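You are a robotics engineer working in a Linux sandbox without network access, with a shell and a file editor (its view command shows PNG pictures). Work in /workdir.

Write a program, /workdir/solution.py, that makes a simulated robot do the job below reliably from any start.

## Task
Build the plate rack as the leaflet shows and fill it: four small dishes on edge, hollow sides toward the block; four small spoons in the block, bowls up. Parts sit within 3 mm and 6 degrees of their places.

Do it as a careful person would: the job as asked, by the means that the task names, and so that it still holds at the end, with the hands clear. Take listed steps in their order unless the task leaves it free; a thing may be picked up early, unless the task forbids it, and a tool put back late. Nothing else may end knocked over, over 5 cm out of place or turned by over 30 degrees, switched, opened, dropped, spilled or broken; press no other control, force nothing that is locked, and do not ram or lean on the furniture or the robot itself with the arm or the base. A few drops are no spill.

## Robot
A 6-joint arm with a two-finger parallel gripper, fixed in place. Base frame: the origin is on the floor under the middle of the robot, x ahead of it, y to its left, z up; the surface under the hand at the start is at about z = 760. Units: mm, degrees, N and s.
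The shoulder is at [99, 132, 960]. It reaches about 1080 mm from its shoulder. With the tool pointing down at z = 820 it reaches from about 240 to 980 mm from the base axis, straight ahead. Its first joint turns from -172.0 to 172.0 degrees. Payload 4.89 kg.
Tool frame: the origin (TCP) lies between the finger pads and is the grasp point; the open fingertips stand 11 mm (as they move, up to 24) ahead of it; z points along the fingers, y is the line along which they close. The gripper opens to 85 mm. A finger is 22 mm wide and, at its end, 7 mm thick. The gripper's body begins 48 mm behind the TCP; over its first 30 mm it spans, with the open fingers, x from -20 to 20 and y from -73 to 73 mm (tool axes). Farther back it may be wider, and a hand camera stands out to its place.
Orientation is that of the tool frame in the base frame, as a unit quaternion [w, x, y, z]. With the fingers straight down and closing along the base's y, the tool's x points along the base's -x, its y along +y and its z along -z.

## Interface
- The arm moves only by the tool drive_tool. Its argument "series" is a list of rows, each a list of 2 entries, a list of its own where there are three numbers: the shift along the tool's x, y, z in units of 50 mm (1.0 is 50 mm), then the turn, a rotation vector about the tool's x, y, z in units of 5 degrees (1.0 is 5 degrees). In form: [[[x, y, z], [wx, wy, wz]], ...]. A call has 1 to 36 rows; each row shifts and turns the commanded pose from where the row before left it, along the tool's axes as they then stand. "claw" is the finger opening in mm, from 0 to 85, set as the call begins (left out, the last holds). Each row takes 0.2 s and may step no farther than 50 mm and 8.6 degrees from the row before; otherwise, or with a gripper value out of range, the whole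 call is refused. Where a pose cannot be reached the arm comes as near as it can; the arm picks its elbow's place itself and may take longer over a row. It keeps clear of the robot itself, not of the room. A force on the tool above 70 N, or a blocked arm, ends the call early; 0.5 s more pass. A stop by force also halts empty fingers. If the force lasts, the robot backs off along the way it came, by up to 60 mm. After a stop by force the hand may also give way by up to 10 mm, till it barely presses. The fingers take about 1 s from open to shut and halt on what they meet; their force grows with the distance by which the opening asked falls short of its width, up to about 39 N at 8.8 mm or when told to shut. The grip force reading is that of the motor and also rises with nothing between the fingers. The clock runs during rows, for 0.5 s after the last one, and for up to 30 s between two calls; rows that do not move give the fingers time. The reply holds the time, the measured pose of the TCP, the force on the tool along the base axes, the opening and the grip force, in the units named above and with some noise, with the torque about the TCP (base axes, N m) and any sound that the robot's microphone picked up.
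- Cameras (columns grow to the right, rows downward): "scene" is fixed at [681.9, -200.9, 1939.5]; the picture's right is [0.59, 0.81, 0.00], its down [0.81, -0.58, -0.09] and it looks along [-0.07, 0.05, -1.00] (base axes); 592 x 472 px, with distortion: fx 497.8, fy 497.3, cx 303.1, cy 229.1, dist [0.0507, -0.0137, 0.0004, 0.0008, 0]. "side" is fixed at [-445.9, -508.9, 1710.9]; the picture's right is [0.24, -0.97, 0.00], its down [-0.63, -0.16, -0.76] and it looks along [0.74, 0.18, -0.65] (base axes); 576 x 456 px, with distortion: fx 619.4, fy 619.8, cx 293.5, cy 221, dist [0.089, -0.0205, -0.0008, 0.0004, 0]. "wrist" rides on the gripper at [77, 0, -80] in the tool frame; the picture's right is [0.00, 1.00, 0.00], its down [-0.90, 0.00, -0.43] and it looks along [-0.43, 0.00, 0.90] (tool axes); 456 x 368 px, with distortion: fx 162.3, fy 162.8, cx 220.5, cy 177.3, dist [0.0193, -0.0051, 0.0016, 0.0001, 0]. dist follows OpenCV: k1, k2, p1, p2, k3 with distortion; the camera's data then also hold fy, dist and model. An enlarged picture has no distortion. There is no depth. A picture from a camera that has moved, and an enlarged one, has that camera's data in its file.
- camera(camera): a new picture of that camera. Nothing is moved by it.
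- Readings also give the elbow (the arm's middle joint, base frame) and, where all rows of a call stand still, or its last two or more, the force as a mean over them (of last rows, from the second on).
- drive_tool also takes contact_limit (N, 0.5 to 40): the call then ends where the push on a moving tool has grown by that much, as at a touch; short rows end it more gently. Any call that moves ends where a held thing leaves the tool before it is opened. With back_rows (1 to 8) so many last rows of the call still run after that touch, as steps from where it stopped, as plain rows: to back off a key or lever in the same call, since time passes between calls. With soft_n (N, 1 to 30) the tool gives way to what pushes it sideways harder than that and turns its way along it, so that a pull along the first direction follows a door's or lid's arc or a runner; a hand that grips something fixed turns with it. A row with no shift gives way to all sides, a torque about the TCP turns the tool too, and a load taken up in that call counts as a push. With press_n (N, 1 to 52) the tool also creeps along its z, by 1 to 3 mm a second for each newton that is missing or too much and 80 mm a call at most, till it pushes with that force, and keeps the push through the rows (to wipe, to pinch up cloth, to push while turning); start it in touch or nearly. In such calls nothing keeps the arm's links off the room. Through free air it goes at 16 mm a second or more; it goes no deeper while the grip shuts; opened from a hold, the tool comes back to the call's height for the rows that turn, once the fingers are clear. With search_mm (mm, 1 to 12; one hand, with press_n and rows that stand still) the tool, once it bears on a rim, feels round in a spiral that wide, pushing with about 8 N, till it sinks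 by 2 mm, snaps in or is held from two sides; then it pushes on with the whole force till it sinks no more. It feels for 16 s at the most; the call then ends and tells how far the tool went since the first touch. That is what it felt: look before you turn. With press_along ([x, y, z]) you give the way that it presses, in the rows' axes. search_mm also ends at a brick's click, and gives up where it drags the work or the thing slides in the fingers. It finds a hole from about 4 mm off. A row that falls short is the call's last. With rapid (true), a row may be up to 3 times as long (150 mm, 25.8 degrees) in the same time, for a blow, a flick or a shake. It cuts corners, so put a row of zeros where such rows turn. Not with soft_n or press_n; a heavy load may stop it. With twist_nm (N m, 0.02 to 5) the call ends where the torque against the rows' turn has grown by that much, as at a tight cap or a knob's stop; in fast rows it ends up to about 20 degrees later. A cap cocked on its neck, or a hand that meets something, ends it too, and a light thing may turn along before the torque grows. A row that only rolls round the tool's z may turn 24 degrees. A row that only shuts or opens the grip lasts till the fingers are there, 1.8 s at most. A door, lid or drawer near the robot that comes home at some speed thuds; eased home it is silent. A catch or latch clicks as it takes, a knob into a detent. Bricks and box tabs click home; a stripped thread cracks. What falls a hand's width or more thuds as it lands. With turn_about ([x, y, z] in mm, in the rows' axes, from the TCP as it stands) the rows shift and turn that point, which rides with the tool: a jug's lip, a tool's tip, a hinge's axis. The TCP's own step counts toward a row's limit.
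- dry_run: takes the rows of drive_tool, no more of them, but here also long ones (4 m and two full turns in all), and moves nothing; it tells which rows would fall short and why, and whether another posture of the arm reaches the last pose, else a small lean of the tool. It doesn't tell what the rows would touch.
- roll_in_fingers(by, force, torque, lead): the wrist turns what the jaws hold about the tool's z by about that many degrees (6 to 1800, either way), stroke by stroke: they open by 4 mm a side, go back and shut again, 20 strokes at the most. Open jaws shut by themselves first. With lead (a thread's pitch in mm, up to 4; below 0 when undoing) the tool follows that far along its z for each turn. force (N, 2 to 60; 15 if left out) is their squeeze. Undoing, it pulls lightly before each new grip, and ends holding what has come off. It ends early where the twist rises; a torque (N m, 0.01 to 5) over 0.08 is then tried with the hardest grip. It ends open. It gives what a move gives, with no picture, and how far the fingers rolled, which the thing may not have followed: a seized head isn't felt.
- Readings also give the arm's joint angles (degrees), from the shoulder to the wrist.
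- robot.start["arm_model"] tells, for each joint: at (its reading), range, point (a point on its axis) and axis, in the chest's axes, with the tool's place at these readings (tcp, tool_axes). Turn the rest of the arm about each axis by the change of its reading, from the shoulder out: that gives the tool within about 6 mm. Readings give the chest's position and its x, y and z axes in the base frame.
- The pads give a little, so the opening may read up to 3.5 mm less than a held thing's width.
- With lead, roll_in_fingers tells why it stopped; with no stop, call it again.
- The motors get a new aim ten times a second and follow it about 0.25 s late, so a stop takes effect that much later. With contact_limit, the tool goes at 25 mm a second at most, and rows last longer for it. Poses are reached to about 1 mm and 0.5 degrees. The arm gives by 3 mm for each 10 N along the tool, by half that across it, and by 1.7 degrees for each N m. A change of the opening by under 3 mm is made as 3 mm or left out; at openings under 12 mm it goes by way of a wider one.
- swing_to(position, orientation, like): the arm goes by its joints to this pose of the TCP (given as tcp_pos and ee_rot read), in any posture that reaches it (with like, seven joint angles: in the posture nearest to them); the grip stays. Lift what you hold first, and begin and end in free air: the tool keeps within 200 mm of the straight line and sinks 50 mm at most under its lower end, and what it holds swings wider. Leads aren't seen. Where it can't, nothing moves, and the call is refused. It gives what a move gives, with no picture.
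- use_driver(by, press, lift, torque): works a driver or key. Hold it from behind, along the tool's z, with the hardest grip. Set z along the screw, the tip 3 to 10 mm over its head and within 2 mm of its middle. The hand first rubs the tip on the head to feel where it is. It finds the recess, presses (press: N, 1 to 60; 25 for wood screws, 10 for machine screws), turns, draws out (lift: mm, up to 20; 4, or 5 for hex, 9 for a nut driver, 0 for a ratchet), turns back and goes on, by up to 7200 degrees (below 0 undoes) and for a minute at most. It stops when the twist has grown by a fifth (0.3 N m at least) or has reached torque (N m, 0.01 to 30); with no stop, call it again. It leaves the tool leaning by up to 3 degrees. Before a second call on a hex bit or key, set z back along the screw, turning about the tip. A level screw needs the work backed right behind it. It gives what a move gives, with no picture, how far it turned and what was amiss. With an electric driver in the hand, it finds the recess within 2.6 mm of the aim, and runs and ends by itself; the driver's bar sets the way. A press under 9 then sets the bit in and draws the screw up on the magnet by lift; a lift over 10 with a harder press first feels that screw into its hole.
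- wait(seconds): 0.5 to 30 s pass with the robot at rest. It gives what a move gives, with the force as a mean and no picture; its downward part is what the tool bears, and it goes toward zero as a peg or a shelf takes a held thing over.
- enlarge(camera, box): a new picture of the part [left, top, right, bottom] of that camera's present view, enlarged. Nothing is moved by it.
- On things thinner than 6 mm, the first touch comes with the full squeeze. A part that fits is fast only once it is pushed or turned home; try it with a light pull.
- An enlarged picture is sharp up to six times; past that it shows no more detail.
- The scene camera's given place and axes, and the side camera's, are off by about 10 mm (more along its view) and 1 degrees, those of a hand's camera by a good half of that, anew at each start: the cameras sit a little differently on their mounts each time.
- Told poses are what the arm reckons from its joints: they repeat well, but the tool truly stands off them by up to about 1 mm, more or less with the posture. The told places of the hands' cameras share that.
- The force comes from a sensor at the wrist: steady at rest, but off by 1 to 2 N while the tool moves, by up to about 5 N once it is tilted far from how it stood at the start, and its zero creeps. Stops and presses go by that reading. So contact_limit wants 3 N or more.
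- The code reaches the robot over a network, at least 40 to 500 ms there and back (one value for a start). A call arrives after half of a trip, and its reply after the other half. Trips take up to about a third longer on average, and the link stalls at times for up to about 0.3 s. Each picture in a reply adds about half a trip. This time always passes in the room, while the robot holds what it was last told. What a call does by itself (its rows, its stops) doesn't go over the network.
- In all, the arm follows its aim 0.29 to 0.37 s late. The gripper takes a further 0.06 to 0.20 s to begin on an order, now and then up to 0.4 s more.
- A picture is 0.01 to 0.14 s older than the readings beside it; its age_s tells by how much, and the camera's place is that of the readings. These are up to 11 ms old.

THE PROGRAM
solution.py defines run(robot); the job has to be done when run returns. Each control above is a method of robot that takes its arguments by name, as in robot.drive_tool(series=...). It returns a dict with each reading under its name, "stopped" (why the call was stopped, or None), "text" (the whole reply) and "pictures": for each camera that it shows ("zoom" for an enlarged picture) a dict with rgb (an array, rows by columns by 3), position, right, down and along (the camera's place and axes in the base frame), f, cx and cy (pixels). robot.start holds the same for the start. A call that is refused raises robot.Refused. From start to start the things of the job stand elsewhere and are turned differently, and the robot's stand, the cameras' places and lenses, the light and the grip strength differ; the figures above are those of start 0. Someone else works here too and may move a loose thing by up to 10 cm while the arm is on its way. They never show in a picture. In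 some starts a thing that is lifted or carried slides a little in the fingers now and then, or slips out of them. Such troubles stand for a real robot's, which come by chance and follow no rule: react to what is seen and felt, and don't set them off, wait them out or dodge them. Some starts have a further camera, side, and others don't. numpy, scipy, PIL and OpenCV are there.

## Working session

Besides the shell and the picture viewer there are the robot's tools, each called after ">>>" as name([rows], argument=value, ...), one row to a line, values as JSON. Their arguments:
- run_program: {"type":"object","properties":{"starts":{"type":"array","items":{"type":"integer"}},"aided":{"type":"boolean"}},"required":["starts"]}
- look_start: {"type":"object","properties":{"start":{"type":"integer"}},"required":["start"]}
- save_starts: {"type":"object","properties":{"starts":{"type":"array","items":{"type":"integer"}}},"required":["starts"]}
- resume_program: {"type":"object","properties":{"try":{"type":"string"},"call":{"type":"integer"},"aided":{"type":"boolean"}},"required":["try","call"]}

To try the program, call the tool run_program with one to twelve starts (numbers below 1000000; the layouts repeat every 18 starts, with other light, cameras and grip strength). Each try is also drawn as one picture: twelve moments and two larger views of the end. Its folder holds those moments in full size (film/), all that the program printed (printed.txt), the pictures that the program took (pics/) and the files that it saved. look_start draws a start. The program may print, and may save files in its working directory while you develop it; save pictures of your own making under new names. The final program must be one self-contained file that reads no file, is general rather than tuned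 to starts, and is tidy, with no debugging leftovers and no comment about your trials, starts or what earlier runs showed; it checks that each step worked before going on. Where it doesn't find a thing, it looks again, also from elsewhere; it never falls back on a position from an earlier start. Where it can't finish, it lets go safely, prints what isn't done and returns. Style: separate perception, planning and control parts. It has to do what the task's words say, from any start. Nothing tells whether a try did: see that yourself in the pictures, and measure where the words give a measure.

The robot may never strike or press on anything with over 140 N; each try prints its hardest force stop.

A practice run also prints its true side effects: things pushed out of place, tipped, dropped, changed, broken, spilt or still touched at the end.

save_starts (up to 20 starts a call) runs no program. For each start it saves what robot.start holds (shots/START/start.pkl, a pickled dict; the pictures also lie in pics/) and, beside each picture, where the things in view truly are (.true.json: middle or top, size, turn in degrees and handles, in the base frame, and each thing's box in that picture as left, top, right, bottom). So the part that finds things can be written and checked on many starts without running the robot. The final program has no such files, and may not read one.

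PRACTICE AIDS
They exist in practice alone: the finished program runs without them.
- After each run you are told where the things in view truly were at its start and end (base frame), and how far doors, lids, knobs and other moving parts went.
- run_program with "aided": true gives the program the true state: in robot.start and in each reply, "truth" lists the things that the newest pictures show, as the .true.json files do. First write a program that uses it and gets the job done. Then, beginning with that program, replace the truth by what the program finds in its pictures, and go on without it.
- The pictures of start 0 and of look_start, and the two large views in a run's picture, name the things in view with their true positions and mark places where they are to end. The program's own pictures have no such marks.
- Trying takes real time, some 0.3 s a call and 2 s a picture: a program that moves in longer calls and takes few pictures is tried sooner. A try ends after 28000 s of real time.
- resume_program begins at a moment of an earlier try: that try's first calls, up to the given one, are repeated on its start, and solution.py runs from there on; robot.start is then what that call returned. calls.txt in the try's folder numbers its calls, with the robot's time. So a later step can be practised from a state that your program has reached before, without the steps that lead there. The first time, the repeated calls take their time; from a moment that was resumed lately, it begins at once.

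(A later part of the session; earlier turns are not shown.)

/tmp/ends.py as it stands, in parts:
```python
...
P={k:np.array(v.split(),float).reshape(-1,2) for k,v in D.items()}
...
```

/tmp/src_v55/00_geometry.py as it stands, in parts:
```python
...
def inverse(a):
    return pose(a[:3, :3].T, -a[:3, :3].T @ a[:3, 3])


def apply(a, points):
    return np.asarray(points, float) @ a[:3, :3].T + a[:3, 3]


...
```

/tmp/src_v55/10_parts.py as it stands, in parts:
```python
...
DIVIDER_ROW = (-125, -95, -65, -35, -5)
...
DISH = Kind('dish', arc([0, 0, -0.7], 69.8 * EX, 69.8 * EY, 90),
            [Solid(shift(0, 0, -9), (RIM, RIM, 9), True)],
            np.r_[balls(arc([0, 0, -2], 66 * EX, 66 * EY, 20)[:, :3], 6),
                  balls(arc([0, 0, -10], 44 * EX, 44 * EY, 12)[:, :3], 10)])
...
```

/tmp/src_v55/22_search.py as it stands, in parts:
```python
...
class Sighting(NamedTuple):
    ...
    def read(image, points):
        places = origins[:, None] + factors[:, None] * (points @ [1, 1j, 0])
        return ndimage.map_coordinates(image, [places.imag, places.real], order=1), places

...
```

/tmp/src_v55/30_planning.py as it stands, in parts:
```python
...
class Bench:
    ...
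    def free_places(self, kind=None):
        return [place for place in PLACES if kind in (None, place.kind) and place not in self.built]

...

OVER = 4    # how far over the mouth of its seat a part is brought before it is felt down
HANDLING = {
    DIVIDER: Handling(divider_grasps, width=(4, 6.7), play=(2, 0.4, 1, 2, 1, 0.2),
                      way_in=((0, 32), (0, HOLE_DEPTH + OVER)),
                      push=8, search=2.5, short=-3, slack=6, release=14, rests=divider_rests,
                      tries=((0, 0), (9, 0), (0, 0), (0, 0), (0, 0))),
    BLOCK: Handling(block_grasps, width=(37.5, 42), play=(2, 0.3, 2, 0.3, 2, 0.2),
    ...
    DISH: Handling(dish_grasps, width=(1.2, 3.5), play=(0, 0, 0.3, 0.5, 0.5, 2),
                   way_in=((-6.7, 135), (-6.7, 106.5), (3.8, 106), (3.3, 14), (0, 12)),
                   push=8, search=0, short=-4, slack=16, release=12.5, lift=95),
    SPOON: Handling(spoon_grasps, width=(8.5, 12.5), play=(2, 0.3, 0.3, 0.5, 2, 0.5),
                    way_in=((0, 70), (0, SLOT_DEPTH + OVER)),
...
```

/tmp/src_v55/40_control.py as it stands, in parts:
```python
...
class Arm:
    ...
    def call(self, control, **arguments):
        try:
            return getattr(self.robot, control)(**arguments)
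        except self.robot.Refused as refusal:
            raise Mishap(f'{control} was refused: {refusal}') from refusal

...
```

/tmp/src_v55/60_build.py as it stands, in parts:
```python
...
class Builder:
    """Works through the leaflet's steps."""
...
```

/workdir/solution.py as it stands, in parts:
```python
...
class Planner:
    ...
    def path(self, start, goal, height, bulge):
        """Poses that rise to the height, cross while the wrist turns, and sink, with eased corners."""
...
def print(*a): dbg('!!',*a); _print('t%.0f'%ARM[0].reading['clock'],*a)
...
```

>>> run_program(starts=[159,162,166,168], aided=true)

```text
start 159: the program ran to its end; ended at 1444 s after 732 calls; force stops 0; side effects: none; picture: runs/065_start159/film.png
truly, at the start (base frame, mm): plate rack base middle [629.0, -259.0, 776.0], turned -136.0 degrees; wire divider middle [500.0, -420.0, 833.0], turned -135.0 degrees; wire divider middle [477.0, -442.0, 833.0], turned -135.0 degrees; wire divider middle [454.0, -465.0, 833.0], turned -135.0 degrees; wire divider middle [432.0, -488.0, 833.0], turned -135.0 degrees; wire divider middle [409.0, -510.0, 833.0], turned -135.0 degrees; small steel dish middle [907.0, 73.0, 777.0], turned 45.0 degrees; small steel dish middle [789.0, -44.0, 777.0], turned 45.0 degrees; small steel dish middle [1071.0, -60.0, 777.0], turned -24.0 degrees; small steel dish middle [906.0, -161.0, 777.0], turned 45.0 degrees; spoon block middle [373.0, -373.0, 798.0], turned -45.0 degrees; small steel spoon middle [353.0, -499.0, 778.0], turned -135.0 degrees; small steel spoon middle [331.0, -522.0, 778.0], turned -135.0 degrees; small steel spoon middle [308.0, -545.0, 778.0], turned -135.0 degrees; small steel spoon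 middle [286.0, -567.0, 778.0], turned -135.0 degrees; plate rack leaflet middle [732.0, -449.0, 893.0], turned -135.0 degrees
truly, at the end (base frame, mm): plate rack base middle [628.0, -261.0, 776.0], turned -136.0 degrees; wire divider middle [721.0, -173.0, 831.0], turned -136.0 degrees; wire divider middle [699.0, -194.0, 831.0], turned -136.0 degrees; wire divider middle [678.0, -215.0, 831.0], turned -136.0 degrees; wire divider middle [656.0, -235.0, 831.0], turned -136.0 degrees; wire divider middle [630.0, -260.0, 831.0], turned -136.0 degrees; small steel dish middle [689.0, -200.0, 850.0], turned -43.0 degrees; small steel dish middle [647.0, -243.0, 849.0], turned -47.0 degrees; small steel dish middle [711.0, -180.0, 849.0], turned -57.0 degrees; small steel dish middle [670.0, -224.0, 850.0], turned -46.0 degrees; spoon block middle [373.0, -373.0, 798.0], turned -45.0 degrees; small steel spoon middle [353.0, -499.0, 778.0], turned -135.0 degrees; small steel spoon middle [331.0, -522.0, 778.0], turned -135.0 degrees; small steel spoon middle [308.0, -545.0, 778.0], turned -135.0 degrees; small steel spoon middle [286.0, -567.0, 778.0], turned -135.0 degrees; large blue board middle [906.0, -44.0, 764.0], turned -135.0 degrees
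t195 variant A
t232 divider |2.0/3   own [-119.85]
t333 divider |1.9/3 |2.3/3   own [-119.92  -89.66]
t429 divider |2.7/3 |2.5/3 |2.1/3   own [-119.58  -89.44  -59.5 ]
t526 divider |1.9/3 |2.3/3 |2.7/3 |1.7/3   own [-119.89  -89.52  -59.79  -30.01]
t628 divider |1.8/3 |2.3/3 |2.7/3 |1.7/3 |2.1/3   own [-119.73  -89.53  -59.77    0.38]
t736 dish |1.8/3 |2.3/3 |2.7/3 |-4.0/3 D-5.6/87 |2.1/3   own [-27.67]
t840 dish |1.8/3 |2.3/3 |-3.7/3 D-5.4/87 |-4.0/3 D-5.6/86 |2.1/3   own [-27.15 -57.16]
t953 dish |1.8/3 |-3.4/3 D-5.7/86 |-3.7/3 D-5.4/86 |-4.0/3 D-5.6/86 |2.1/3   own [-27.68 -57.6  -87.32]
t1073 dish |-3.8/3 D-5.4/86 |-3.4/3 D-5.7/86 |-3.7/3 D-5.4/86 |-4.0/3 D-5.6/86 |2.1/3   own [ -27.74  -57.62  -87.45 -117.53]
t1073 later |-3.8/3 D-5.4/86 |-3.4/3 D-5.7/86 |-3.7/3 D-5.4/86 |-4.0/3 D-5.6/86 |2.1/3   own [ -18.76  -48.64  -78.46 -108.55]
t1073 later |-3.8/3 D-5.4/86 |-3.4/3 D-5.7/86 |-3.7/3 D-5.4/86 |-4.0/3 D-5.6/86 |2.1/3   own [ -18.76  -48.64  -78.46 -108.55]
t1073 later |-3.8/3 D-5.4/86 |-3.4/3 D-5.7/86 |-3.7/3 D-5.4/86 |-4.0/3 D-5.6/86 |2.1/3   own [ -18.76  -48.64  -78.46 -108.55]

start 162: the program ran to its end; ended at 1550 s after 726 calls; force stops 0; side effects: none; picture: runs/065_start162/film.png
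truly, at the start (base frame, mm): plate rack base middle [606.0, -216.0, 776.0], turned -132.0 degrees; wire divider middle [464.0, -384.0, 833.0], turned -135.0 degrees; wire divider middle [442.0, -407.0, 833.0], turned -135.0 degrees; wire divider middle [419.0, -430.0, 833.0], turned -135.0 degrees; wire divider middle [396.0, -452.0, 833.0], turned -135.0 degrees; wire divider middle [374.0, -475.0, 833.0], turned -135.0 degrees; small steel dish middle [868.0, 112.0, 777.0], turned 47.0 degrees; small steel dish middle [755.0, -10.0, 777.0], turned 47.0 degrees; small steel dish middle [1042.0, 26.0, 777.0], turned 57.0 degrees; small steel dish middle [877.0, -123.0, 777.0], turned 47.0 degrees; spoon block middle [386.0, -321.0, 798.0], turned -48.0 degrees; small steel spoon middle [318.0, -464.0, 778.0], turned -135.0 degrees; small steel spoon middle [296.0, -487.0, 778.0], turned -135.0 degrees; small steel spoon middle [273.0, -509.0, 778.0], turned -135.0 degrees; small steel spoon middle [250.0, -532.0, 778.0], turned -135.0 degrees; small blue board middle [350.0, -442.0, 771.0], turned -135.0 degrees
truly, at the end (base frame, mm): plate rack base middle [609.0, -216.0, 776.0], turned -131.0 degrees; wire divider middle [694.0, -120.0, 831.0], turned -131.0 degrees; wire divider middle [674.0, -143.0, 831.0], turned -131.0 degrees; wire divider middle [654.0, -165.0, 831.0], turned -131.0 degrees; wire divider middle [634.0, -188.0, 831.0], turned -131.0 degrees; wire divider middle [611.0, -215.0, 831.0], turned -131.0 degrees; small steel dish middle [666.0, -151.0, 849.0], turned -38.0 degrees; small steel dish middle [627.0, -196.0, 849.0], turned -42.0 degrees; small steel dish middle [687.0, -130.0, 849.0], turned -41.0 degrees; small steel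 dish middle [647.0, -174.0, 849.0], turned -40.0 degrees; spoon block middle [386.0, -321.0, 798.0], turned -48.0 degrees; small steel spoon middle [318.0, -464.0, 778.0], turned -135.0 degrees; small steel spoon middle [296.0, -487.0, 778.0], turned -135.0 degrees; small steel spoon middle [273.0, -509.0, 778.0], turned -135.0 degrees; small steel spoon middle [250.0, -532.0, 778.0], turned -135.0 degrees; large blue board middle [873.0, -5.0, 764.0], turned -133.0 degrees
t221 variant A
t260 divider |3.2/3   own [-119.11]
t386 divider |2.7/3 |3.2/3   own [-118.85  -88.6 ]
t483 divider |2.3/3 |2.8/3 |3.3/3   own [-119.07  -58.85]
t585 divider |3.0/3 |2.7/3 |3.2/3 |2.9/3   own [-119.26  -58.71]
t682 divider |3.1/3 |2.8/3 |3.3/3 |3.0/3 |2.8/3   own [-119.17]
t795 dish |3.1/3 |2.8/3 |3.3/3 |-2.6/3 D-5.0/87 |2.8/3   own [-26.6]
t916 dish |3.1/3 |2.8/3 |-3.1/3 D-5.4/87 |-2.6/3 D-5.7/87 |2.8/3   own [-26.38 -56.27]
t1040 dish |3.1/3 |-2.8/3 D-6.0/87 |-3.1/3 D-5.4/87 |-2.6/3 D-5.7/86 |2.8/3   own [-26.4  -56.48 -86.31]
t1177 dish |-3.3/3 D-4.9/87 |-2.8/3 D-5.2/87 |-3.1/3 D-5.4/87 |-2.6/3 D-5.7/86 |2.8/3   own [ -26.33  -56.47  -86.6  -116.36]
t1177 later |-3.3/3 D-4.9/87 |-2.8/3 D-5.2/87 |-3.1/3 D-5.4/87 |-2.6/3 D-5.7/86 |2.8/3   own [ -17.35  -47.49  -77.61 -107.38]
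t1177 later |-3.3/3 D-4.9/87 |-2.8/3 D-5.2/87 |-3.1/3 D-5.4/87 |-2.6/3 D-5.7/86 |2.8/3   own [ -17.35  -47.49  -77.61 -107.38]
t1177 later |-3.3/3 D-4.9/87 |-2.8/3 D-5.2/87 |-3.1/3 D-5.4/87 |-2.6/3 D-5.7/86 |2.8/3   own [ -17.35  -47.49  -77.61 -107.38]

start 166: the program ran to its end; ended at 1474 s after 745 calls; force stops 0; side effects: none; picture: runs/065_start166/film.png
truly, at the start (base frame, mm): plate rack base middle [651.0, -339.0, 776.0], turned -135.0 degrees; wire divider middle [500.0, -490.0, 833.0], turned -135.0 degrees; wire divider middle [477.0, -513.0, 833.0], turned -135.0 degrees; wire divider middle [454.0, -536.0, 833.0], turned -135.0 degrees; wire divider middle [432.0, -558.0, 833.0], turned -135.0 degrees; wire divider middle [409.0, -581.0, 833.0], turned -135.0 degrees; small steel dish middle [926.0, 21.0, 777.0], turned 43.0 degrees; small steel dish middle [804.0, -92.0, 777.0], turned 43.0 degrees; small steel dish middle [1085.0, -74.0, 777.0], turned -145.0 degrees; small steel dish middle [957.0, -231.0, 777.0], turned 52.0 degrees; spoon block middle [491.0, -296.0, 790.0], turned 101.0 degrees; small steel spoon middle [354.0, -570.0, 778.0], turned -135.0 degrees; small steel spoon middle [331.0, -593.0, 778.0], turned -135.0 degrees; small steel spoon middle [308.0, -615.0, 778.0], turned -135.0 degrees; small steel spoon middle [286.0, -638.0, 778.0], turned -135.0 degrees; small blue board middle [385.0, -548.0, 771.0], turned -135.0 degrees
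truly, at the end (base frame, mm): plate rack base middle [650.0, -340.0, 776.0], turned -135.0 degrees; wire divider middle [741.0, -251.0, 831.0], turned -135.0 degrees; wire divider middle [720.0, -272.0, 831.0], turned -135.0 degrees; wire divider middle [699.0, -293.0, 831.0], turned -135.0 degrees; wire divider middle [678.0, -314.0, 831.0], turned -135.0 degrees; wire divider middle [654.0, -337.0, 831.0], turned -135.0 degrees; small steel dish middle [710.0, -278.0, 850.0], turned -42.0 degrees; small steel dish middle [669.0, -321.0, 850.0], turned -45.0 degrees; small steel dish middle [733.0, -258.0, 849.0], turned 134.0 degrees; small steel dish middle [690.0, -300.0, 850.0], turned -44.0 degrees; spoon block middle [491.0, -296.0, 790.0], turned 101.0 degrees; small steel spoon middle [354.0, -570.0, 778.0], turned -135.0 degrees; small steel spoon middle [331.0, -593.0, 778.0], turned -135.0 degrees; small steel spoon middle [308.0, -615.0, 778.0], turned -135.0 degrees; small steel spoon middle [286.0, -638.0, 778.0], turned -135.0 degrees; large blue board middle [921.0, -96.0, 764.0], turned -137.0 degrees
t194 variant B
t238 divider |-0.3/0   own [-125.62]
t339 divider |0.9/0 |0.6/0   own []
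t441 divider |-0.2/0 |0.9/0 |-0.8/1   own []
t545 divider |0.1/0 |1.2/0 |-0.5/1 |0.6/0   own []
t647 divider |0.2/0 |1.3/0 |-0.4/1 |0.7/0 |1.1/0   own []
t755 dish |0.2/0 |1.3/0 |-0.4/1 |-2.1/3 D-4.5/87 |1.1/0   own [-26.05]
t878 dish |0.2/0 |1.3/0 |-1.8/3 D-4.9/87 |-2.1/3 D-4.5/87 |1.1/0   own [-26.16 -56.53]
t996 dish |0.2/0 |-1.5/3 D-4.6/86 |-1.8/3 D-4.2/87 |-2.1/3 D-4.5/87 |1.1/0   own [-26.01 -56.63 -85.63]
t1103 dish |-1.2/3 D-4.3/86 |-1.5/3 D-3.9/86 |-1.8/3 D-4.2/87 |-2.1/3 D-4.5/87 |1.1/0   own [ -26.02  -56.7   -87.36 -116.2 ]
t1103 later |-1.2/3 D-4.3/86 |-1.5/3 D-3.9/86 |-1.8/3 D-4.2/87 |-2.1/3 D-4.5/87 |1.1/0   own [ -17.04  -47.71  -78.39 -107.22]
t1103 later |-1.2/3 D-4.3/86 |-1.5/3 D-3.9/86 |-1.8/3 D-4.2/87 |-2.1/3 D-4.5/87 |1.1/0   own [ -17.04  -47.71  -78.39 -107.22]
t1103 later |-1.2/3 D-4.3/86 |-1.5/3 D-3.9/86 |-1.8/3 D-4.2/87 |-2.1/3 D-4.5/87 |1.1/0   own [ -17.04  -47.71  -78.39 -107.22]

start 168: the program ran to its end; ended at 1344 s after 740 calls; force stops 0; side effects: none; picture: runs/065_start168/film.png
truly, at the start (base frame, mm): plate rack base middle [509.0, -269.0, 776.0], turned -135.0 degrees; wire divider middle [358.0, -420.0, 833.0], turned -135.0 degrees; wire divider middle [336.0, -442.0, 833.0], turned -135.0 degrees; wire divider middle [313.0, -465.0, 833.0], turned -135.0 degrees; wire divider middle [290.0, -487.0, 833.0], turned -135.0 degrees; wire divider middle [268.0, -510.0, 833.0], turned -135.0 degrees; small steel dish middle [765.0, 73.0, 777.0], turned 45.0 degrees; small steel dish middle [648.0, -44.0, 777.0], turned 45.0 degrees; small steel dish middle [938.0, -48.0, 777.0], turned 80.0 degrees; small steel dish middle [798.0, -208.0, 777.0], turned -124.0 degrees; spoon block middle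 [344.0, -240.0, 790.0], turned 110.0 degrees; small steel spoon middle [212.0, -499.0, 778.0], turned -135.0 degrees; small steel spoon middle [189.0, -522.0, 778.0], turned -135.0 degrees; small steel spoon middle [167.0, -545.0, 778.0], turned -135.0 degrees; small steel spoon middle [144.0, -567.0, 778.0], turned -135.0 degrees; large blue board middle [765.0, -44.0, 764.0], turned -135.0 degrees
truly, at the end (base frame, mm): plate rack base middle [510.0, -270.0, 776.0], turned -136.0 degrees; wire divider middle [602.0, -180.0, 831.0], turned -136.0 degrees; wire divider middle [580.0, -201.0, 831.0], turned -136.0 degrees; wire divider middle [559.0, -222.0, 831.0], turned -136.0 degrees; wire divider middle [537.0, -243.0, 831.0], turned -136.0 degrees; wire divider middle [512.0, -268.0, 831.0], turned -136.0 degrees; small steel dish middle [572.0, -209.0, 849.0], turned -44.0 degrees; small steel dish middle [529.0, -251.0, 849.0], turned -46.0 degrees; small steel dish middle [591.0, -186.0, 850.0], turned -43.0 degrees; small steel dish middle [550.0, -231.0, 849.0], turned 142.0 degrees; spoon block middle [344.0, -240.0, 790.0], turned 110.0 degrees; small steel spoon middle [212.0, -499.0, 778.0], turned -135.0 degrees; small steel spoon middle [189.0, -522.0, 778.0], turned -135.0 degrees; small steel spoon middle [167.0, -545.0, 778.0], turned -135.0 degrees; small steel spoon middle [144.0, -567.0, 778.0], turned -135.0 degrees; large blue board middle [765.0, -44.0, 764.0], turned -135.0 degrees
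t207 variant A
t237 divider |1.9/3   own [-119.7]
t321 divider |2.6/3 |3.0/3   own [-119.49  -89.76]
t422 divider |3.0/3 |2.7/3 |2.4/3   own [-119.32  -88.99  -59.1 ]
t498 divider |2.6/3 |2.3/3 |2.0/3 |2.4/3   own [-119.68  -89.29  -29.94]
t578 divider |2.6/3 |2.3/3 |2.0/3 |2.4/3 |2.1/3   own [-119.64    0.21]
t676 dish |2.6/3 |2.3/3 |2.0/3 |-3.2/3 D-5.6/86 |2.1/3   own [-27.07]
t772 dish |2.6/3 |2.3/3 |-3.6/3 D-4.6/86 |-3.2/3 D-5.6/86 |2.1/3   own [-27.18 -57.21]
t871 dish |2.6/3 |-3.3/3 D-5.7/87 |-3.6/3 D-4.6/86 |-3.2/3 D-5.6/86 |2.1/3   own [-27.32 -57.4  -86.99]
t974 dish |-3.7/3 D-5.4/86 |-3.3/3 D-5.7/86 |-3.6/3 D-4.6/86 |-3.2/3 D-5.6/86 |2.1/3   own [ -27.03  -57.35  -86.91 -117.15]
t974 later |-3.7/3 D-5.4/86 |-3.3/3 D-5.7/86 |-3.6/3 D-4.6/86 |-3.2/3 D-5.6/86 |2.1/3   own [ -18.06  -48.37  -77.93 -108.17]
t974 later |-3.7/3 D-5.4/86 |-3.3/3 D-5.7/86 |-3.6/3 D-4.6/86 |-3.2/3 D-5.6/86 |2.1/3   own [ -18.06  -48.37  -77.93 -108.17]
t974 later |-3.7/3 D-5.4/86 |-3.3/3 D-5.7/86 |-3.6/3 D-4.6/86 |-3.2/3 D-5.6/86 |2.1/3   own [ -18.06  -48.37  -77.93 -108.17]
```

```bash
cd /workdir; cp /tmp/final_v55.py solution.py; python3 - <<'E'
import sys; sys.path.insert(0,'/tmp')
from ends import P
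import numpy as np
np.set_printoptions(precision=1,suppress=True,linewidth=200)
S=[]
for k,p in P.items():
    x=p[10]-p[1]; x/=np.linalg.norm(x); y=np.array([-x[1],x[0]])
    o=(p[0]+90*x+p[10])/2
    l=np.c_[(p-o)@x,(p-o)@y]
    sp=l[11:][np.argsort(l[11:,1])]-np.c_[np.zeros(4),[-45,-15,15,45]]
    S.append(sp); print(k,'x',sp[:,0],'y',sp[:,1])
S=np.array(S).reshape(-1,2); print(np.sort(S[:,1])); print(np.sort(S[:,0]))
E
grep -n "def sight_slots" -A22 src/50_scout.py; grep -n "def load_stays" -A22 src/50_scout.py; grep -n "def check_load" -B18 -A12 src/50_scout.py
```

```text
159 x [-0.3  0.6  0.7  1.5] y [ 2.7 -1.8 -1.4  1.2]
160 x [ 0.8 -1.   0.1  1.2] y [2.3 1.3 3.2 2.1]
161 x [-0.2 -0.1  0.8 -0.5] y [3.4 2.4 2.1 2.5]
162 x [0.6 0.3 0.7 0.5] y [3.2 2.3 2.  3.9]
163 x [ 0.1 -0.3  0.7  0.2] y [2.4 2.2 2.  3.1]
164 x [0.5 0.8 0.2 0. ] y [3.6 3.9 1.1 4.1]
165 x [ 0.4 -0.4  0.2 -0.6] y [3.4 3.8 2.8 0.4]
166 x [-0.6 -0.5  1.  -0.2] y [-1.2  2.1  2.5 -1.3]
167 x [ 0.  -0.8  0.1 -0.4] y [ 1.5 -0.2  1.8  3.7]
168 x [-0.2  1.   0.2  0.7] y [-0.7  3.3 -0.6  2.7]
169 x [ 0.4  0.3 -1.2  0.1] y [2.7 2.4 2.1 1.8]
170 x [-1.2 -0.5  0.3  0.3] y [-1.   3.7  4.1  2.4]
[-1.8 -1.4 -1.3 -1.2 -1.  -0.7 -0.6 -0.2  0.4  1.1  1.2  1.3  1.5  1.8  1.8  2.   2.   2.1  2.1  2.1  2.1  2.2  2.3  2.3  2.4  2.4  2.4  2.4  2.5  2.5  2.7  2.7  2.7  2.8  3.1  3.2  3.2  3.3  3.4
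  3.4  3.6  3.7  3.7  3.8  3.9  3.9  4.1  4.1]
[-1.2 -1.2 -1.  -0.8 -0.6 -0.6 -0.5 -0.5 -0.5 -0.4 -0.4 -0.3 -0.3 -0.2 -0.2 -0.2 -0.1  0.   0.   0.1  0.1  0.1  0.1  0.2  0.2  0.2  0.2  0.3  0.3  0.3  0.3  0.4  0.4  0.5  0.5  0.6  0.6  0.7  0.7
  0.7  0.7  0.8  0.8  0.8  1.   1.   1.2  1.5]
194:    def sight_slots(self):
195-        """The base's pose as the block's slots show it from here."""
196-        base, seat = self.bench.base, STEPS[1][0].pose
197-        view = self.camera.look(BLOCK.hull(base @ seat, 10))
198-        result = fit([view], moved_outline(seat, BLOCK.outline), base, (2, 2, 0, 0, 0, 1), about=base @ seat)
199-        if result.quality < 0.35:
200-            raise Mishap('the base has moved')
201-        return result.pose
202-
203-    def view_load(self):
204-        load = self.pilot.load
205-        if load.kind is not SPOON:
206-            return self.camera.look(load.kind.hull(self.arm.tool @ load.pose, 25))
207-        view = self.camera.look(apply(self.arm.tool @ load.pose, corners([-85, 45], [-10, 10], [-8, 8])))
208-        view.opening = None
209-        return view
210-
211-    def measure_load(self):
212-        """Measures how the load sits in the fingers; tells whether it is seen there."""
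213-        load, view = self.pilot.load, self.view_load()
214-        result = fit_held(view, load.kind, view.tool @ load.pose, HANDLING[load.kind].play)
215-        seen = result.quality > 0.3 and self.arm.opening > EMPTY
216-        if seen:
224:    def load_stays(self, place):
225-        """Tells whether the load, sunk into its place, still sits in the fingers as it did."""
226-        if place.kind is DISH:
227-            return True
228-        load, view = self.pilot.load, self.view_load()
229-        where = view.tool @ load.pose
230-        rows = above(self.bench.base[2, 3] + place.sunk, where, held_outline(load.kind, where, view))
231-        return fit([view], rows, where, (2, 1, 1, 2, 2, 1), (5, 2), 0.7).quality > 0.7 * min(load.quality, 0.65)
232-
233-    def view_from(self, azimuth, points):
234-        """A slanting picture of the points, or None if the arm can't get there."""
235-        tools = self.pilot.planner.vantages(self.camera.mount, points.mean(0), 290, azimuth, self.pilot.extras())
236-        return self.camera.look(points) if any(map(self.pilot.go, itertools.islice(tools, 6))) else None
237-
238-    def side_views(self, kind, poses, across, asides):
239-        """Slanting pictures of a row of things, so far aside from the way that crosses it toward the robot."""
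240-        points = np.concatenate([kind.hull(where, 15) for where in poses])
241-        front = bearing(across * np.sign((self.pilot.kinematics.foot - points.mean(0)) @ across))
242-        return [view for view in (self.view_from(front + aside, points) for aside in asides) if view]
243-
244-    def review(self, kind):
245-        """Looks at the rack from two sides, and from others while a part is missed.
246-
202-
203-    def view_load(self):
204-        load = self.pilot.load
205-        if load.kind is not SPOON:
206-            return self.camera.look(load.kind.hull(self.arm.tool @ load.pose, 25))
207-        view = self.camera.look(apply(self.arm.tool @ load.pose, corners([-85, 45], [-10, 10], [-8, 8])))
208-        view.opening = None
209-        return view
210-
211-    def measure_load(self):
212-        """Measures how the load sits in the fingers; tells whether it is seen there."""
213-        load, view = self.pilot.load, self.view_load()
214-        result = fit_held(view, load.kind, view.tool @ load.pose, HANDLING[load.kind].play)
215-        seen = result.quality > 0.3 and self.arm.opening > EMPTY
216-        if seen:
217-            load.pose, load.quality = inverse(view.tool) @ result.pose, result.quality
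218-        return seen
219-
220:    def check_load(self):
221-        if not self.measure_load():
222-            raise Mishap('it is not seen to sit well in the fingers')
223-
224-    def load_stays(self, place):
225-        """Tells whether the load, sunk into its place, still sits in the fingers as it did."""
226-        if place.kind is DISH:
227-            return True
228-        load, view = self.pilot.load, self.view_load()
229-        where = view.tool @ load.pose
230-        rows = above(self.bench.base[2, 3] + place.sunk, where, held_outline(load.kind, where, view))
231-        return fit([view], rows, where, (2, 1, 1, 2, 2, 1), (5, 2), 0.7).quality > 0.7 * min(load.quality, 0.65)
232-
```

```bash
cd /workdir; python3 - <<'E'
import re
p='src/30_planning.py'; s=open(p).read()
old="""                   way_in=((-6.7, 135), (-6.7, 106.5), (3.8, 106), (3.3, 14), (0, 12)),
                   push=8, search=0, short=-4, slack=16, release=12.5, lift=95),
"""
new="""                   way_in=((-6.7, 135), (-6.7, 106.5), (3.8, 106), (3.3 - LEAD, 14), (0, 12)),
                   push=8, search=0, short=-4, slack=16, release=12.5, lift=95, tries=((LEAD, 0),) * 4),
"""
assert old in s; s=s.replace(old,new)
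old="""OVER = 4    # how far over the mouth of its seat a part is brought before it is felt down
"""
new=old+"""LEAD = 3    # how far ahead of its place a dish is set down, since it leans back when it is let go
"""
assert old in s; s=s.replace(old,new)
open(p,'w').write(s)
E
cat > dev/e63.py <<'E'
ONLY=('divider','dish')
def report(self,what):
    T=self.arm.call('camera',camera='wrist').get('truth') or []; B=inverse(self.bench.base); out=[]
    for t in T:
        c=apply(B,t['centre'])
        if t['name'] in('wire divider','small steel dish') and abs(c[1])<20 and -140<c[0]<10:
            ref=min((x+(13.7 if 'dish' in t['name'] else 0) for x in DIVIDER_ROW),key=lambda x:abs(x-(c[0]+3)))
            out.append((ref,'%s%.1f/%d'%('D' if 'dish' in t['name'] else '|',c[0]-ref,t['tilt'])+('(y%.1f)'%c[1] if 'dish' in t['name'] else '')))
    print(what,' '.join(s for _,s in sorted(out)))
_release=Builder.release
def release(self,place):
    _release(self,place)
    if place.kind is DISH and not self.bench.free_places(): report(self,place.kind.name)
Builder.release=release
E
dev/mk.sh dev/e63.py
```

```text
(no output)
```

>>> run_program(starts=[159,162,163,166,168,170], aided=true)

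```text
start 159: the program ran to its end; ended at 1093 s after 708 calls; force stops 0; side effects: none; picture: runs/066_start159/film.png
truly, at the start (base frame, mm): plate rack base middle [629.0, -259.0, 776.0], turned -136.0 degrees; wire divider middle [500.0, -420.0, 833.0], turned -135.0 degrees; wire divider middle [477.0, -442.0, 833.0], turned -135.0 degrees; wire divider middle [454.0, -465.0, 833.0], turned -135.0 degrees; wire divider middle [432.0, -488.0, 833.0], turned -135.0 degrees; wire divider middle [409.0, -510.0, 833.0], turned -135.0 degrees; small steel dish middle [907.0, 73.0, 777.0], turned 45.0 degrees; small steel dish middle [789.0, -44.0, 777.0], turned 45.0 degrees; small steel dish middle [1071.0, -60.0, 777.0], turned -24.0 degrees; small steel dish middle [906.0, -161.0, 777.0], turned 45.0 degrees; spoon block middle [373.0, -373.0, 798.0], turned -45.0 degrees; small steel spoon middle [353.0, -499.0, 778.0], turned -135.0 degrees; small steel spoon middle [331.0, -522.0, 778.0], turned -135.0 degrees; small steel spoon middle [308.0, -545.0, 778.0], turned -135.0 degrees; small steel spoon middle [286.0, -567.0, 778.0], turned -135.0 degrees; plate rack leaflet middle [732.0, -449.0, 893.0], turned -135.0 degrees
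truly, at the end (base frame, mm): plate rack base middle [628.0, -258.0, 776.0], turned -137.0 degrees; wire divider middle [722.0, -170.0, 831.0], turned -137.0 degrees; wire divider middle [700.0, -191.0, 831.0], turned -137.0 degrees; wire divider middle [678.0, -211.0, 831.0], turned -137.0 degrees; wire divider middle [656.0, -232.0, 831.0], turned -137.0 degrees; wire divider middle [630.0, -256.0, 831.0], turned -137.0 degrees; small steel dish middle [689.0, -198.0, 849.0], turned -42.0 degrees; small steel dish middle [647.0, -241.0, 849.0], turned -48.0 degrees; small steel dish middle [711.0, -178.0, 849.0], turned -59.0 degrees; small steel dish middle [670.0, -221.0, 849.0], turned -46.0 degrees; spoon block middle [373.0, -373.0, 798.0], turned -45.0 degrees; small steel spoon middle [354.0, -499.0, 778.0], turned -135.0 degrees; small steel spoon middle [331.0, -522.0, 778.0], turned -135.0 degrees; small steel spoon middle [308.0, -545.0, 778.0], turned -135.0 degrees; small steel spoon middle [286.0, -567.0, 778.0], turned -135.0 degrees; large blue board middle [906.0, -44.0, 764.0], turned -135.0 degrees
t1089 dish |-4.0/3 D-4.2/85(y-1.8) |-3.6/3 D-4.5/85(y-2.3) |-3.9/3 D-4.9/85(y1.5) |-3.5/3 D-4.5/85(y0.4) |1.9/3

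start 162: the program ran to its end; ended at 1141 s after 688 calls; force stops 0; side effects: none; picture: runs/066_start162/film.png
truly, at the start (base frame, mm): plate rack base middle [606.0, -216.0, 776.0], turned -132.0 degrees; wire divider middle [464.0, -384.0, 833.0], turned -135.0 degrees; wire divider middle [442.0, -407.0, 833.0], turned -135.0 degrees; wire divider middle [419.0, -430.0, 833.0], turned -135.0 degrees; wire divider middle [396.0, -452.0, 833.0], turned -135.0 degrees; wire divider middle [374.0, -475.0, 833.0], turned -135.0 degrees; small steel dish middle [868.0, 112.0, 777.0], turned 47.0 degrees; small steel dish middle [755.0, -10.0, 777.0], turned 47.0 degrees; small steel dish middle [1042.0, 26.0, 777.0], turned 57.0 degrees; small steel dish middle [877.0, -123.0, 777.0], turned 47.0 degrees; spoon block middle [386.0, -321.0, 798.0], turned -48.0 degrees; small steel spoon middle [318.0, -464.0, 778.0], turned -135.0 degrees; small steel spoon middle [296.0, -487.0, 778.0], turned -135.0 degrees; small steel spoon middle [273.0, -509.0, 778.0], turned -135.0 degrees; small steel spoon middle [250.0, -532.0, 778.0], turned -135.0 degrees; small blue board middle [350.0, -442.0, 771.0], turned -135.0 degrees
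truly, at the end (base frame, mm): plate rack base middle [607.0, -216.0, 776.0], turned -132.0 degrees; wire divider middle [692.0, -121.0, 831.0], turned -132.0 degrees; wire divider middle [672.0, -143.0, 831.0], turned -132.0 degrees; wire divider middle [652.0, -166.0, 831.0], turned -132.0 degrees; wire divider middle [632.0, -188.0, 831.0], turned -132.0 degrees; wire divider middle [610.0, -213.0, 831.0], turned -132.0 degrees; small steel dish middle [663.0, -151.0, 849.0], turned -37.0 degrees; small steel dish middle [624.0, -197.0, 849.0], turned -42.0 degrees; small steel dish middle [684.0, -131.0, 849.0], turned -41.0 degrees; small steel dish middle [644.0, -175.0, 849.0], turned -39.0 degrees; spoon block middle [386.0, -321.0, 798.0], turned -48.0 degrees; small steel spoon middle [318.0, -464.0, 778.0], turned -135.0 degrees; small steel spoon middle [296.0, -487.0, 778.0], turned -135.0 degrees; small steel spoon middle [273.0, -509.0, 778.0], turned -135.0 degrees; small steel spoon middle [250.0, -532.0, 778.0], turned -135.0 degrees; large blue board middle [873.0, -5.0, 764.0], turned -133.0 degrees
t1137 dish |-2.9/3 D-3.8/85(y0.8) |-3.2/3 D-4.9/85(y-1.5) |-2.7/3 D-4.3/85(y0.3) |-3.0/3 D-4.6/85(y0.0) |0.4/0

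start 163: the program ran to its end; ended at 1108 s after 690 calls; force stops 0; side effects: none; picture: runs/066_start163/film.png
truly, at the start (base frame, mm): plate rack base middle [533.0, -216.0, 776.0], turned -138.0 degrees; wire divider middle [394.0, -384.0, 833.0], turned -135.0 degrees; wire divider middle [371.0, -407.0, 833.0], turned -135.0 degrees; wire divider middle [348.0, -430.0, 833.0], turned -135.0 degrees; wire divider middle [326.0, -452.0, 833.0], turned -135.0 degrees; wire divider middle [303.0, -475.0, 833.0], turned -135.0 degrees; small steel dish middle [800.0, 118.0, 777.0], turned 54.0 degrees; small steel dish middle [702.0, -15.0, 777.0], turned 54.0 degrees; small steel dish middle [995.0, 7.0, 777.0], turned 132.0 degrees; small steel dish middle [836.0, -114.0, 777.0], turned 54.0 degrees; spoon block middle [267.0, -337.0, 798.0], turned -45.0 degrees; small steel spoon middle [247.0, -464.0, 778.0], turned -135.0 degrees; small steel spoon middle [225.0, -487.0, 778.0], turned -135.0 degrees; small steel spoon middle [202.0, -509.0, 778.0], turned -135.0 degrees; small steel spoon middle [180.0, -532.0, 778.0], turned -135.0 degrees; large blue board middle [818.0, 2.0, 764.0], turned -126.0 degrees
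truly, at the end (base frame, mm): plate rack base middle [534.0, -216.0, 776.0], turned -139.0 degrees; wire divider middle [630.0, -131.0, 831.0], turned -139.0 degrees; wire divider middle [607.0, -151.0, 831.0], turned -139.0 degrees; wire divider middle [585.0, -171.0, 831.0], turned -139.0 degrees; wire divider middle [562.0, -191.0, 831.0], turned -139.0 degrees; wire divider middle [536.0, -215.0, 831.0], turned -139.0 degrees; small steel dish middle [599.0, -161.0, 849.0], turned -46.0 degrees; small steel dish middle [553.0, -200.0, 849.0], turned -43.0 degrees; small steel dish middle [622.0, -142.0, 849.0], turned 6.0 degrees; small steel dish middle [576.0, -182.0, 849.0], turned -34.0 degrees; spoon block middle [267.0, -337.0, 798.0], turned -45.0 degrees; small steel spoon middle [247.0, -464.0, 778.0], turned -135.0 degrees; small steel spoon middle [225.0, -487.0, 778.0], turned -135.0 degrees; small steel spoon middle [202.0, -509.0, 778.0], turned -135.0 degrees; small steel spoon middle [180.0, -532.0, 778.0], turned -135.0 degrees; large blue board middle [818.0, 2.0, 764.0], turned -126.0 degrees
t1105 dish |-4.0/3 D-4.4/85(y2.3) |-3.5/3 D-4.6/85(y1.3) |-3.8/3 D-3.5/84(y1.8) |-3.3/3 D-4.3/85(y0.1) |2.1/3

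start 166: the program ran to its end; ended at 1081 s after 691 calls; force stops 0; side effects: none; picture: runs/066_start166/film.png
truly, at the start (base frame, mm): plate rack base middle [651.0, -339.0, 776.0], turned -135.0 degrees; wire divider middle [500.0, -490.0, 833.0], turned -135.0 degrees; wire divider middle [477.0, -513.0, 833.0], turned -135.0 degrees; wire divider middle [454.0, -536.0, 833.0], turned -135.0 degrees; wire divider middle [432.0, -558.0, 833.0], turned -135.0 degrees; wire divider middle [409.0, -581.0, 833.0], turned -135.0 degrees; small steel dish middle [926.0, 21.0, 777.0], turned 43.0 degrees; small steel dish middle [804.0, -92.0, 777.0], turned 43.0 degrees; small steel dish middle [1085.0, -74.0, 777.0], turned -145.0 degrees; small steel dish middle [957.0, -231.0, 777.0], turned 52.0 degrees; spoon block middle [491.0, -296.0, 790.0], turned 101.0 degrees; small steel spoon middle [354.0, -570.0, 778.0], turned -135.0 degrees; small steel spoon middle [331.0, -593.0, 778.0], turned -135.0 degrees; small steel spoon middle [308.0, -615.0, 778.0], turned -135.0 degrees; small steel spoon middle [286.0, -638.0, 778.0], turned -135.0 degrees; small blue board middle [385.0, -548.0, 771.0], turned -135.0 degrees
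truly, at the end (base frame, mm): plate rack base middle [655.0, -339.0, 776.0], turned -135.0 degrees; wire divider middle [746.0, -249.0, 831.0], turned -135.0 degrees; wire divider middle [725.0, -271.0, 831.0], turned -135.0 degrees; wire divider middle [704.0, -292.0, 831.0], turned -135.0 degrees; wire divider middle [682.0, -313.0, 831.0], turned -135.0 degrees; wire divider middle [659.0, -336.0, 831.0], turned -135.0 degrees; small steel dish middle [714.0, -277.0, 849.0], turned -41.0 degrees; small steel dish middle [671.0, -320.0, 849.0], turned -45.0 degrees; small steel dish middle [737.0, -259.0, 849.0], turned 134.0 degrees; small steel dish middle [693.0, -299.0, 849.0], turned -43.0 degrees; spoon block middle [491.0, -296.0, 790.0], turned 101.0 degrees; small steel spoon middle [354.0, -570.0, 778.0], turned -135.0 degrees; small steel spoon middle [331.0, -593.0, 778.0], turned -135.0 degrees; small steel spoon middle [308.0, -615.0, 778.0], turned -135.0 degrees; small steel spoon middle [286.0, -638.0, 778.0], turned -135.0 degrees; large blue board middle [921.0, -96.0, 764.0], turned -137.0 degrees
t1077 dish |-2.3/3 D-2.6/84(y0.4) |-1.9/3 D-3.6/85(y-3.0) |-2.2/3 D-3.2/85(y-2.1) |-1.8/3 D-2.8/85(y-2.6) |0.7/0

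start 168: the program ran to its end; ended at 939 s after 711 calls; force stops 0; side effects: none; picture: runs/066_start168/film.png
truly, at the start (base frame, mm): plate rack base middle [509.0, -269.0, 776.0], turned -135.0 degrees; wire divider middle [358.0, -420.0, 833.0], turned -135.0 degrees; wire divider middle [336.0, -442.0, 833.0], turned -135.0 degrees; wire divider middle [313.0, -465.0, 833.0], turned -135.0 degrees; wire divider middle [290.0, -487.0, 833.0], turned -135.0 degrees; wire divider middle [268.0, -510.0, 833.0], turned -135.0 degrees; small steel dish middle [765.0, 73.0, 777.0], turned 45.0 degrees; small steel dish middle [648.0, -44.0, 777.0], turned 45.0 degrees; small steel dish middle [938.0, -48.0, 777.0], turned 80.0 degrees; small steel dish middle [798.0, -208.0, 777.0], turned -124.0 degrees; spoon block middle [344.0, -240.0, 790.0], turned 110.0 degrees; small steel spoon middle [212.0, -499.0, 778.0], turned -135.0 degrees; small steel spoon middle [189.0, -522.0, 778.0], turned -135.0 degrees; small steel spoon middle [167.0, -545.0, 778.0], turned -135.0 degrees; small steel spoon middle [144.0, -567.0, 778.0], turned -135.0 degrees; large blue board middle [765.0, -44.0, 764.0], turned -135.0 degrees
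truly, at the end (base frame, mm): plate rack base middle [509.0, -269.0, 776.0], turned -135.0 degrees; wire divider middle [600.0, -179.0, 831.0], turned -135.0 degrees; wire divider middle [579.0, -200.0, 831.0], turned -135.0 degrees; wire divider middle [558.0, -221.0, 831.0], turned -135.0 degrees; wire divider middle [536.0, -242.0, 831.0], turned -135.0 degrees; wire divider middle [513.0, -266.0, 831.0], turned -135.0 degrees; small steel dish middle [570.0, -209.0, 849.0], turned -42.0 degrees; small steel dish middle [527.0, -252.0, 849.0], turned -46.0 degrees; small steel dish middle [589.0, -186.0, 849.0], turned -41.0 degrees; small steel dish middle [548.0, -231.0, 849.0], turned 145.0 degrees; spoon block middle [344.0, -240.0, 790.0], turned 110.0 degrees; small steel spoon middle [212.0, -499.0, 778.0], turned -135.0 degrees; small steel spoon middle [189.0, -522.0, 778.0], turned -135.0 degrees; small steel spoon middle [167.0, -545.0, 778.0], turned -135.0 degrees; small steel spoon middle [144.0, -567.0, 778.0], turned -135.0 degrees; large blue board middle [764.0, -43.0, 764.0], turned -135.0 degrees
t935 dish |-3.1/3 D-4.0/85(y-2.7) |-3.4/3 D-4.3/84(y0.3) |-3.7/3 D-3.2/84(y0.4) |-3.3/3 D-3.5/84(y0.5) |-0.0/0

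start 170: the program ran to its end; ended at 1195 s after 697 calls; force stops 0; side effects: none; picture: runs/066_start170/film.png
truly, at the start (base frame, mm): plate rack base middle [615.0, -163.0, 776.0], turned -135.0 degrees; wire divider middle [464.0, -313.0, 833.0], turned -135.0 degrees; wire divider middle [442.0, -336.0, 833.0], turned -135.0 degrees; wire divider middle [419.0, -359.0, 833.0], turned -135.0 degrees; wire divider middle [396.0, -381.0, 833.0], turned -135.0 degrees; wire divider middle [374.0, -404.0, 833.0], turned -135.0 degrees; small steel dish middle [880.0, 183.0, 777.0], turned 45.0 degrees; small steel dish middle [762.0, 67.0, 777.0], turned 45.0 degrees; small steel dish middle [1053.0, 85.0, 777.0], turned 61.0 degrees; small steel dish middle [878.0, -51.0, 777.0], turned 45.0 degrees; spoon block middle [463.0, -136.0, 790.0], turned -38.0 degrees; small steel spoon middle [318.0, -393.0, 778.0], turned -135.0 degrees; small steel spoon middle [296.0, -416.0, 778.0], turned -135.0 degrees; small steel spoon middle [273.0, -438.0, 778.0], turned -135.0 degrees; small steel spoon middle [250.0, -461.0, 778.0], turned -135.0 degrees; large blue board middle [879.0, 66.0, 764.0], turned -135.0 degrees
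truly, at the end (base frame, mm): plate rack base middle [615.0, -163.0, 776.0], turned -135.0 degrees; wire divider middle [706.0, -72.0, 831.0], turned -135.0 degrees; wire divider middle [685.0, -94.0, 831.0], turned -135.0 degrees; wire divider middle [663.0, -115.0, 831.0], turned -135.0 degrees; wire divider middle [642.0, -136.0, 831.0], turned -135.0 degrees; wire divider middle [619.0, -159.0, 831.0], turned -135.0 degrees; small steel dish middle [675.0, -103.0, 849.0], turned -42.0 degrees; small steel dish middle [633.0, -145.0, 849.0], turned -46.0 degrees; small steel dish middle [696.0, -80.0, 849.0], turned -44.0 degrees; small steel dish middle [654.0, -124.0, 849.0], turned -42.0 degrees; spoon block middle [463.0, -136.0, 790.0], turned -38.0 degrees; small steel spoon middle [318.0, -393.0, 778.0], turned -135.0 degrees; small steel spoon middle [296.0, -416.0, 778.0], turned -135.0 degrees; small steel spoon middle [273.0, -438.0, 778.0], turned -135.0 degrees; small steel spoon middle [250.0, -461.0, 778.0], turned -135.0 degrees; plate rack leaflet middle [718.0, -324.0, 893.0], turned -135.0 degrees
t1192 dish |-2.6/3 D-3.6/85(y-1.9) |-2.2/3 D-2.5/85(y-0.5) |-1.8/3 D-2.8/85(y-0.4) |-2.1/3 D-3.1/85(y-0.3) |0.4/0
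```

```bash
cd /workdir; sed -i 's/^LEAD = 3 /LEAD = 2 /' src/30_planning.py; cat src/[0-9]*.py > solution.py; python3 -c "import solution; print(solution.HANDLING[solution.DISH][3:])"; diff /tmp/final_v55.py solution.py; rm -rf /tmp/src_v56; cp -r src /tmp/src_v56; cp solution.py /tmp/final_v56.py; df -h /workdir | tail -1
```

```text
(((-6.7, 135), (-6.7, 106.5), (3.8, 106), (1.2999999999999998, 14), (0, 12)), 8, 0, -4, 16, 12.5, 95, ((2, 0), (2, 0), (2, 0), (2, 0)), <function Handling.<lambda> at 0x7fe43e94b560>)
1252a1253
> LEAD = 2    # how far ahead of its place a dish is set down, since it leans back when it is let go
1262,1263c1263,1264
<                    way_in=((-6.7, 135), (-6.7, 106.5), (3.8, 106), (3.3, 14), (0, 12)),
<                    push=8, search=0, short=-4, slack=16, release=12.5, lift=95),
---
>                    way_in=((-6.7, 135), (-6.7, 106.5), (3.8, 106), (3.3 - LEAD, 14), (0, 12)),
>                    push=8, search=0, short=-4, slack=16, release=12.5, lift=95, tries=((LEAD, 0),) * 4),
/dev/vda        252G  8.5G   73G  11% /
```

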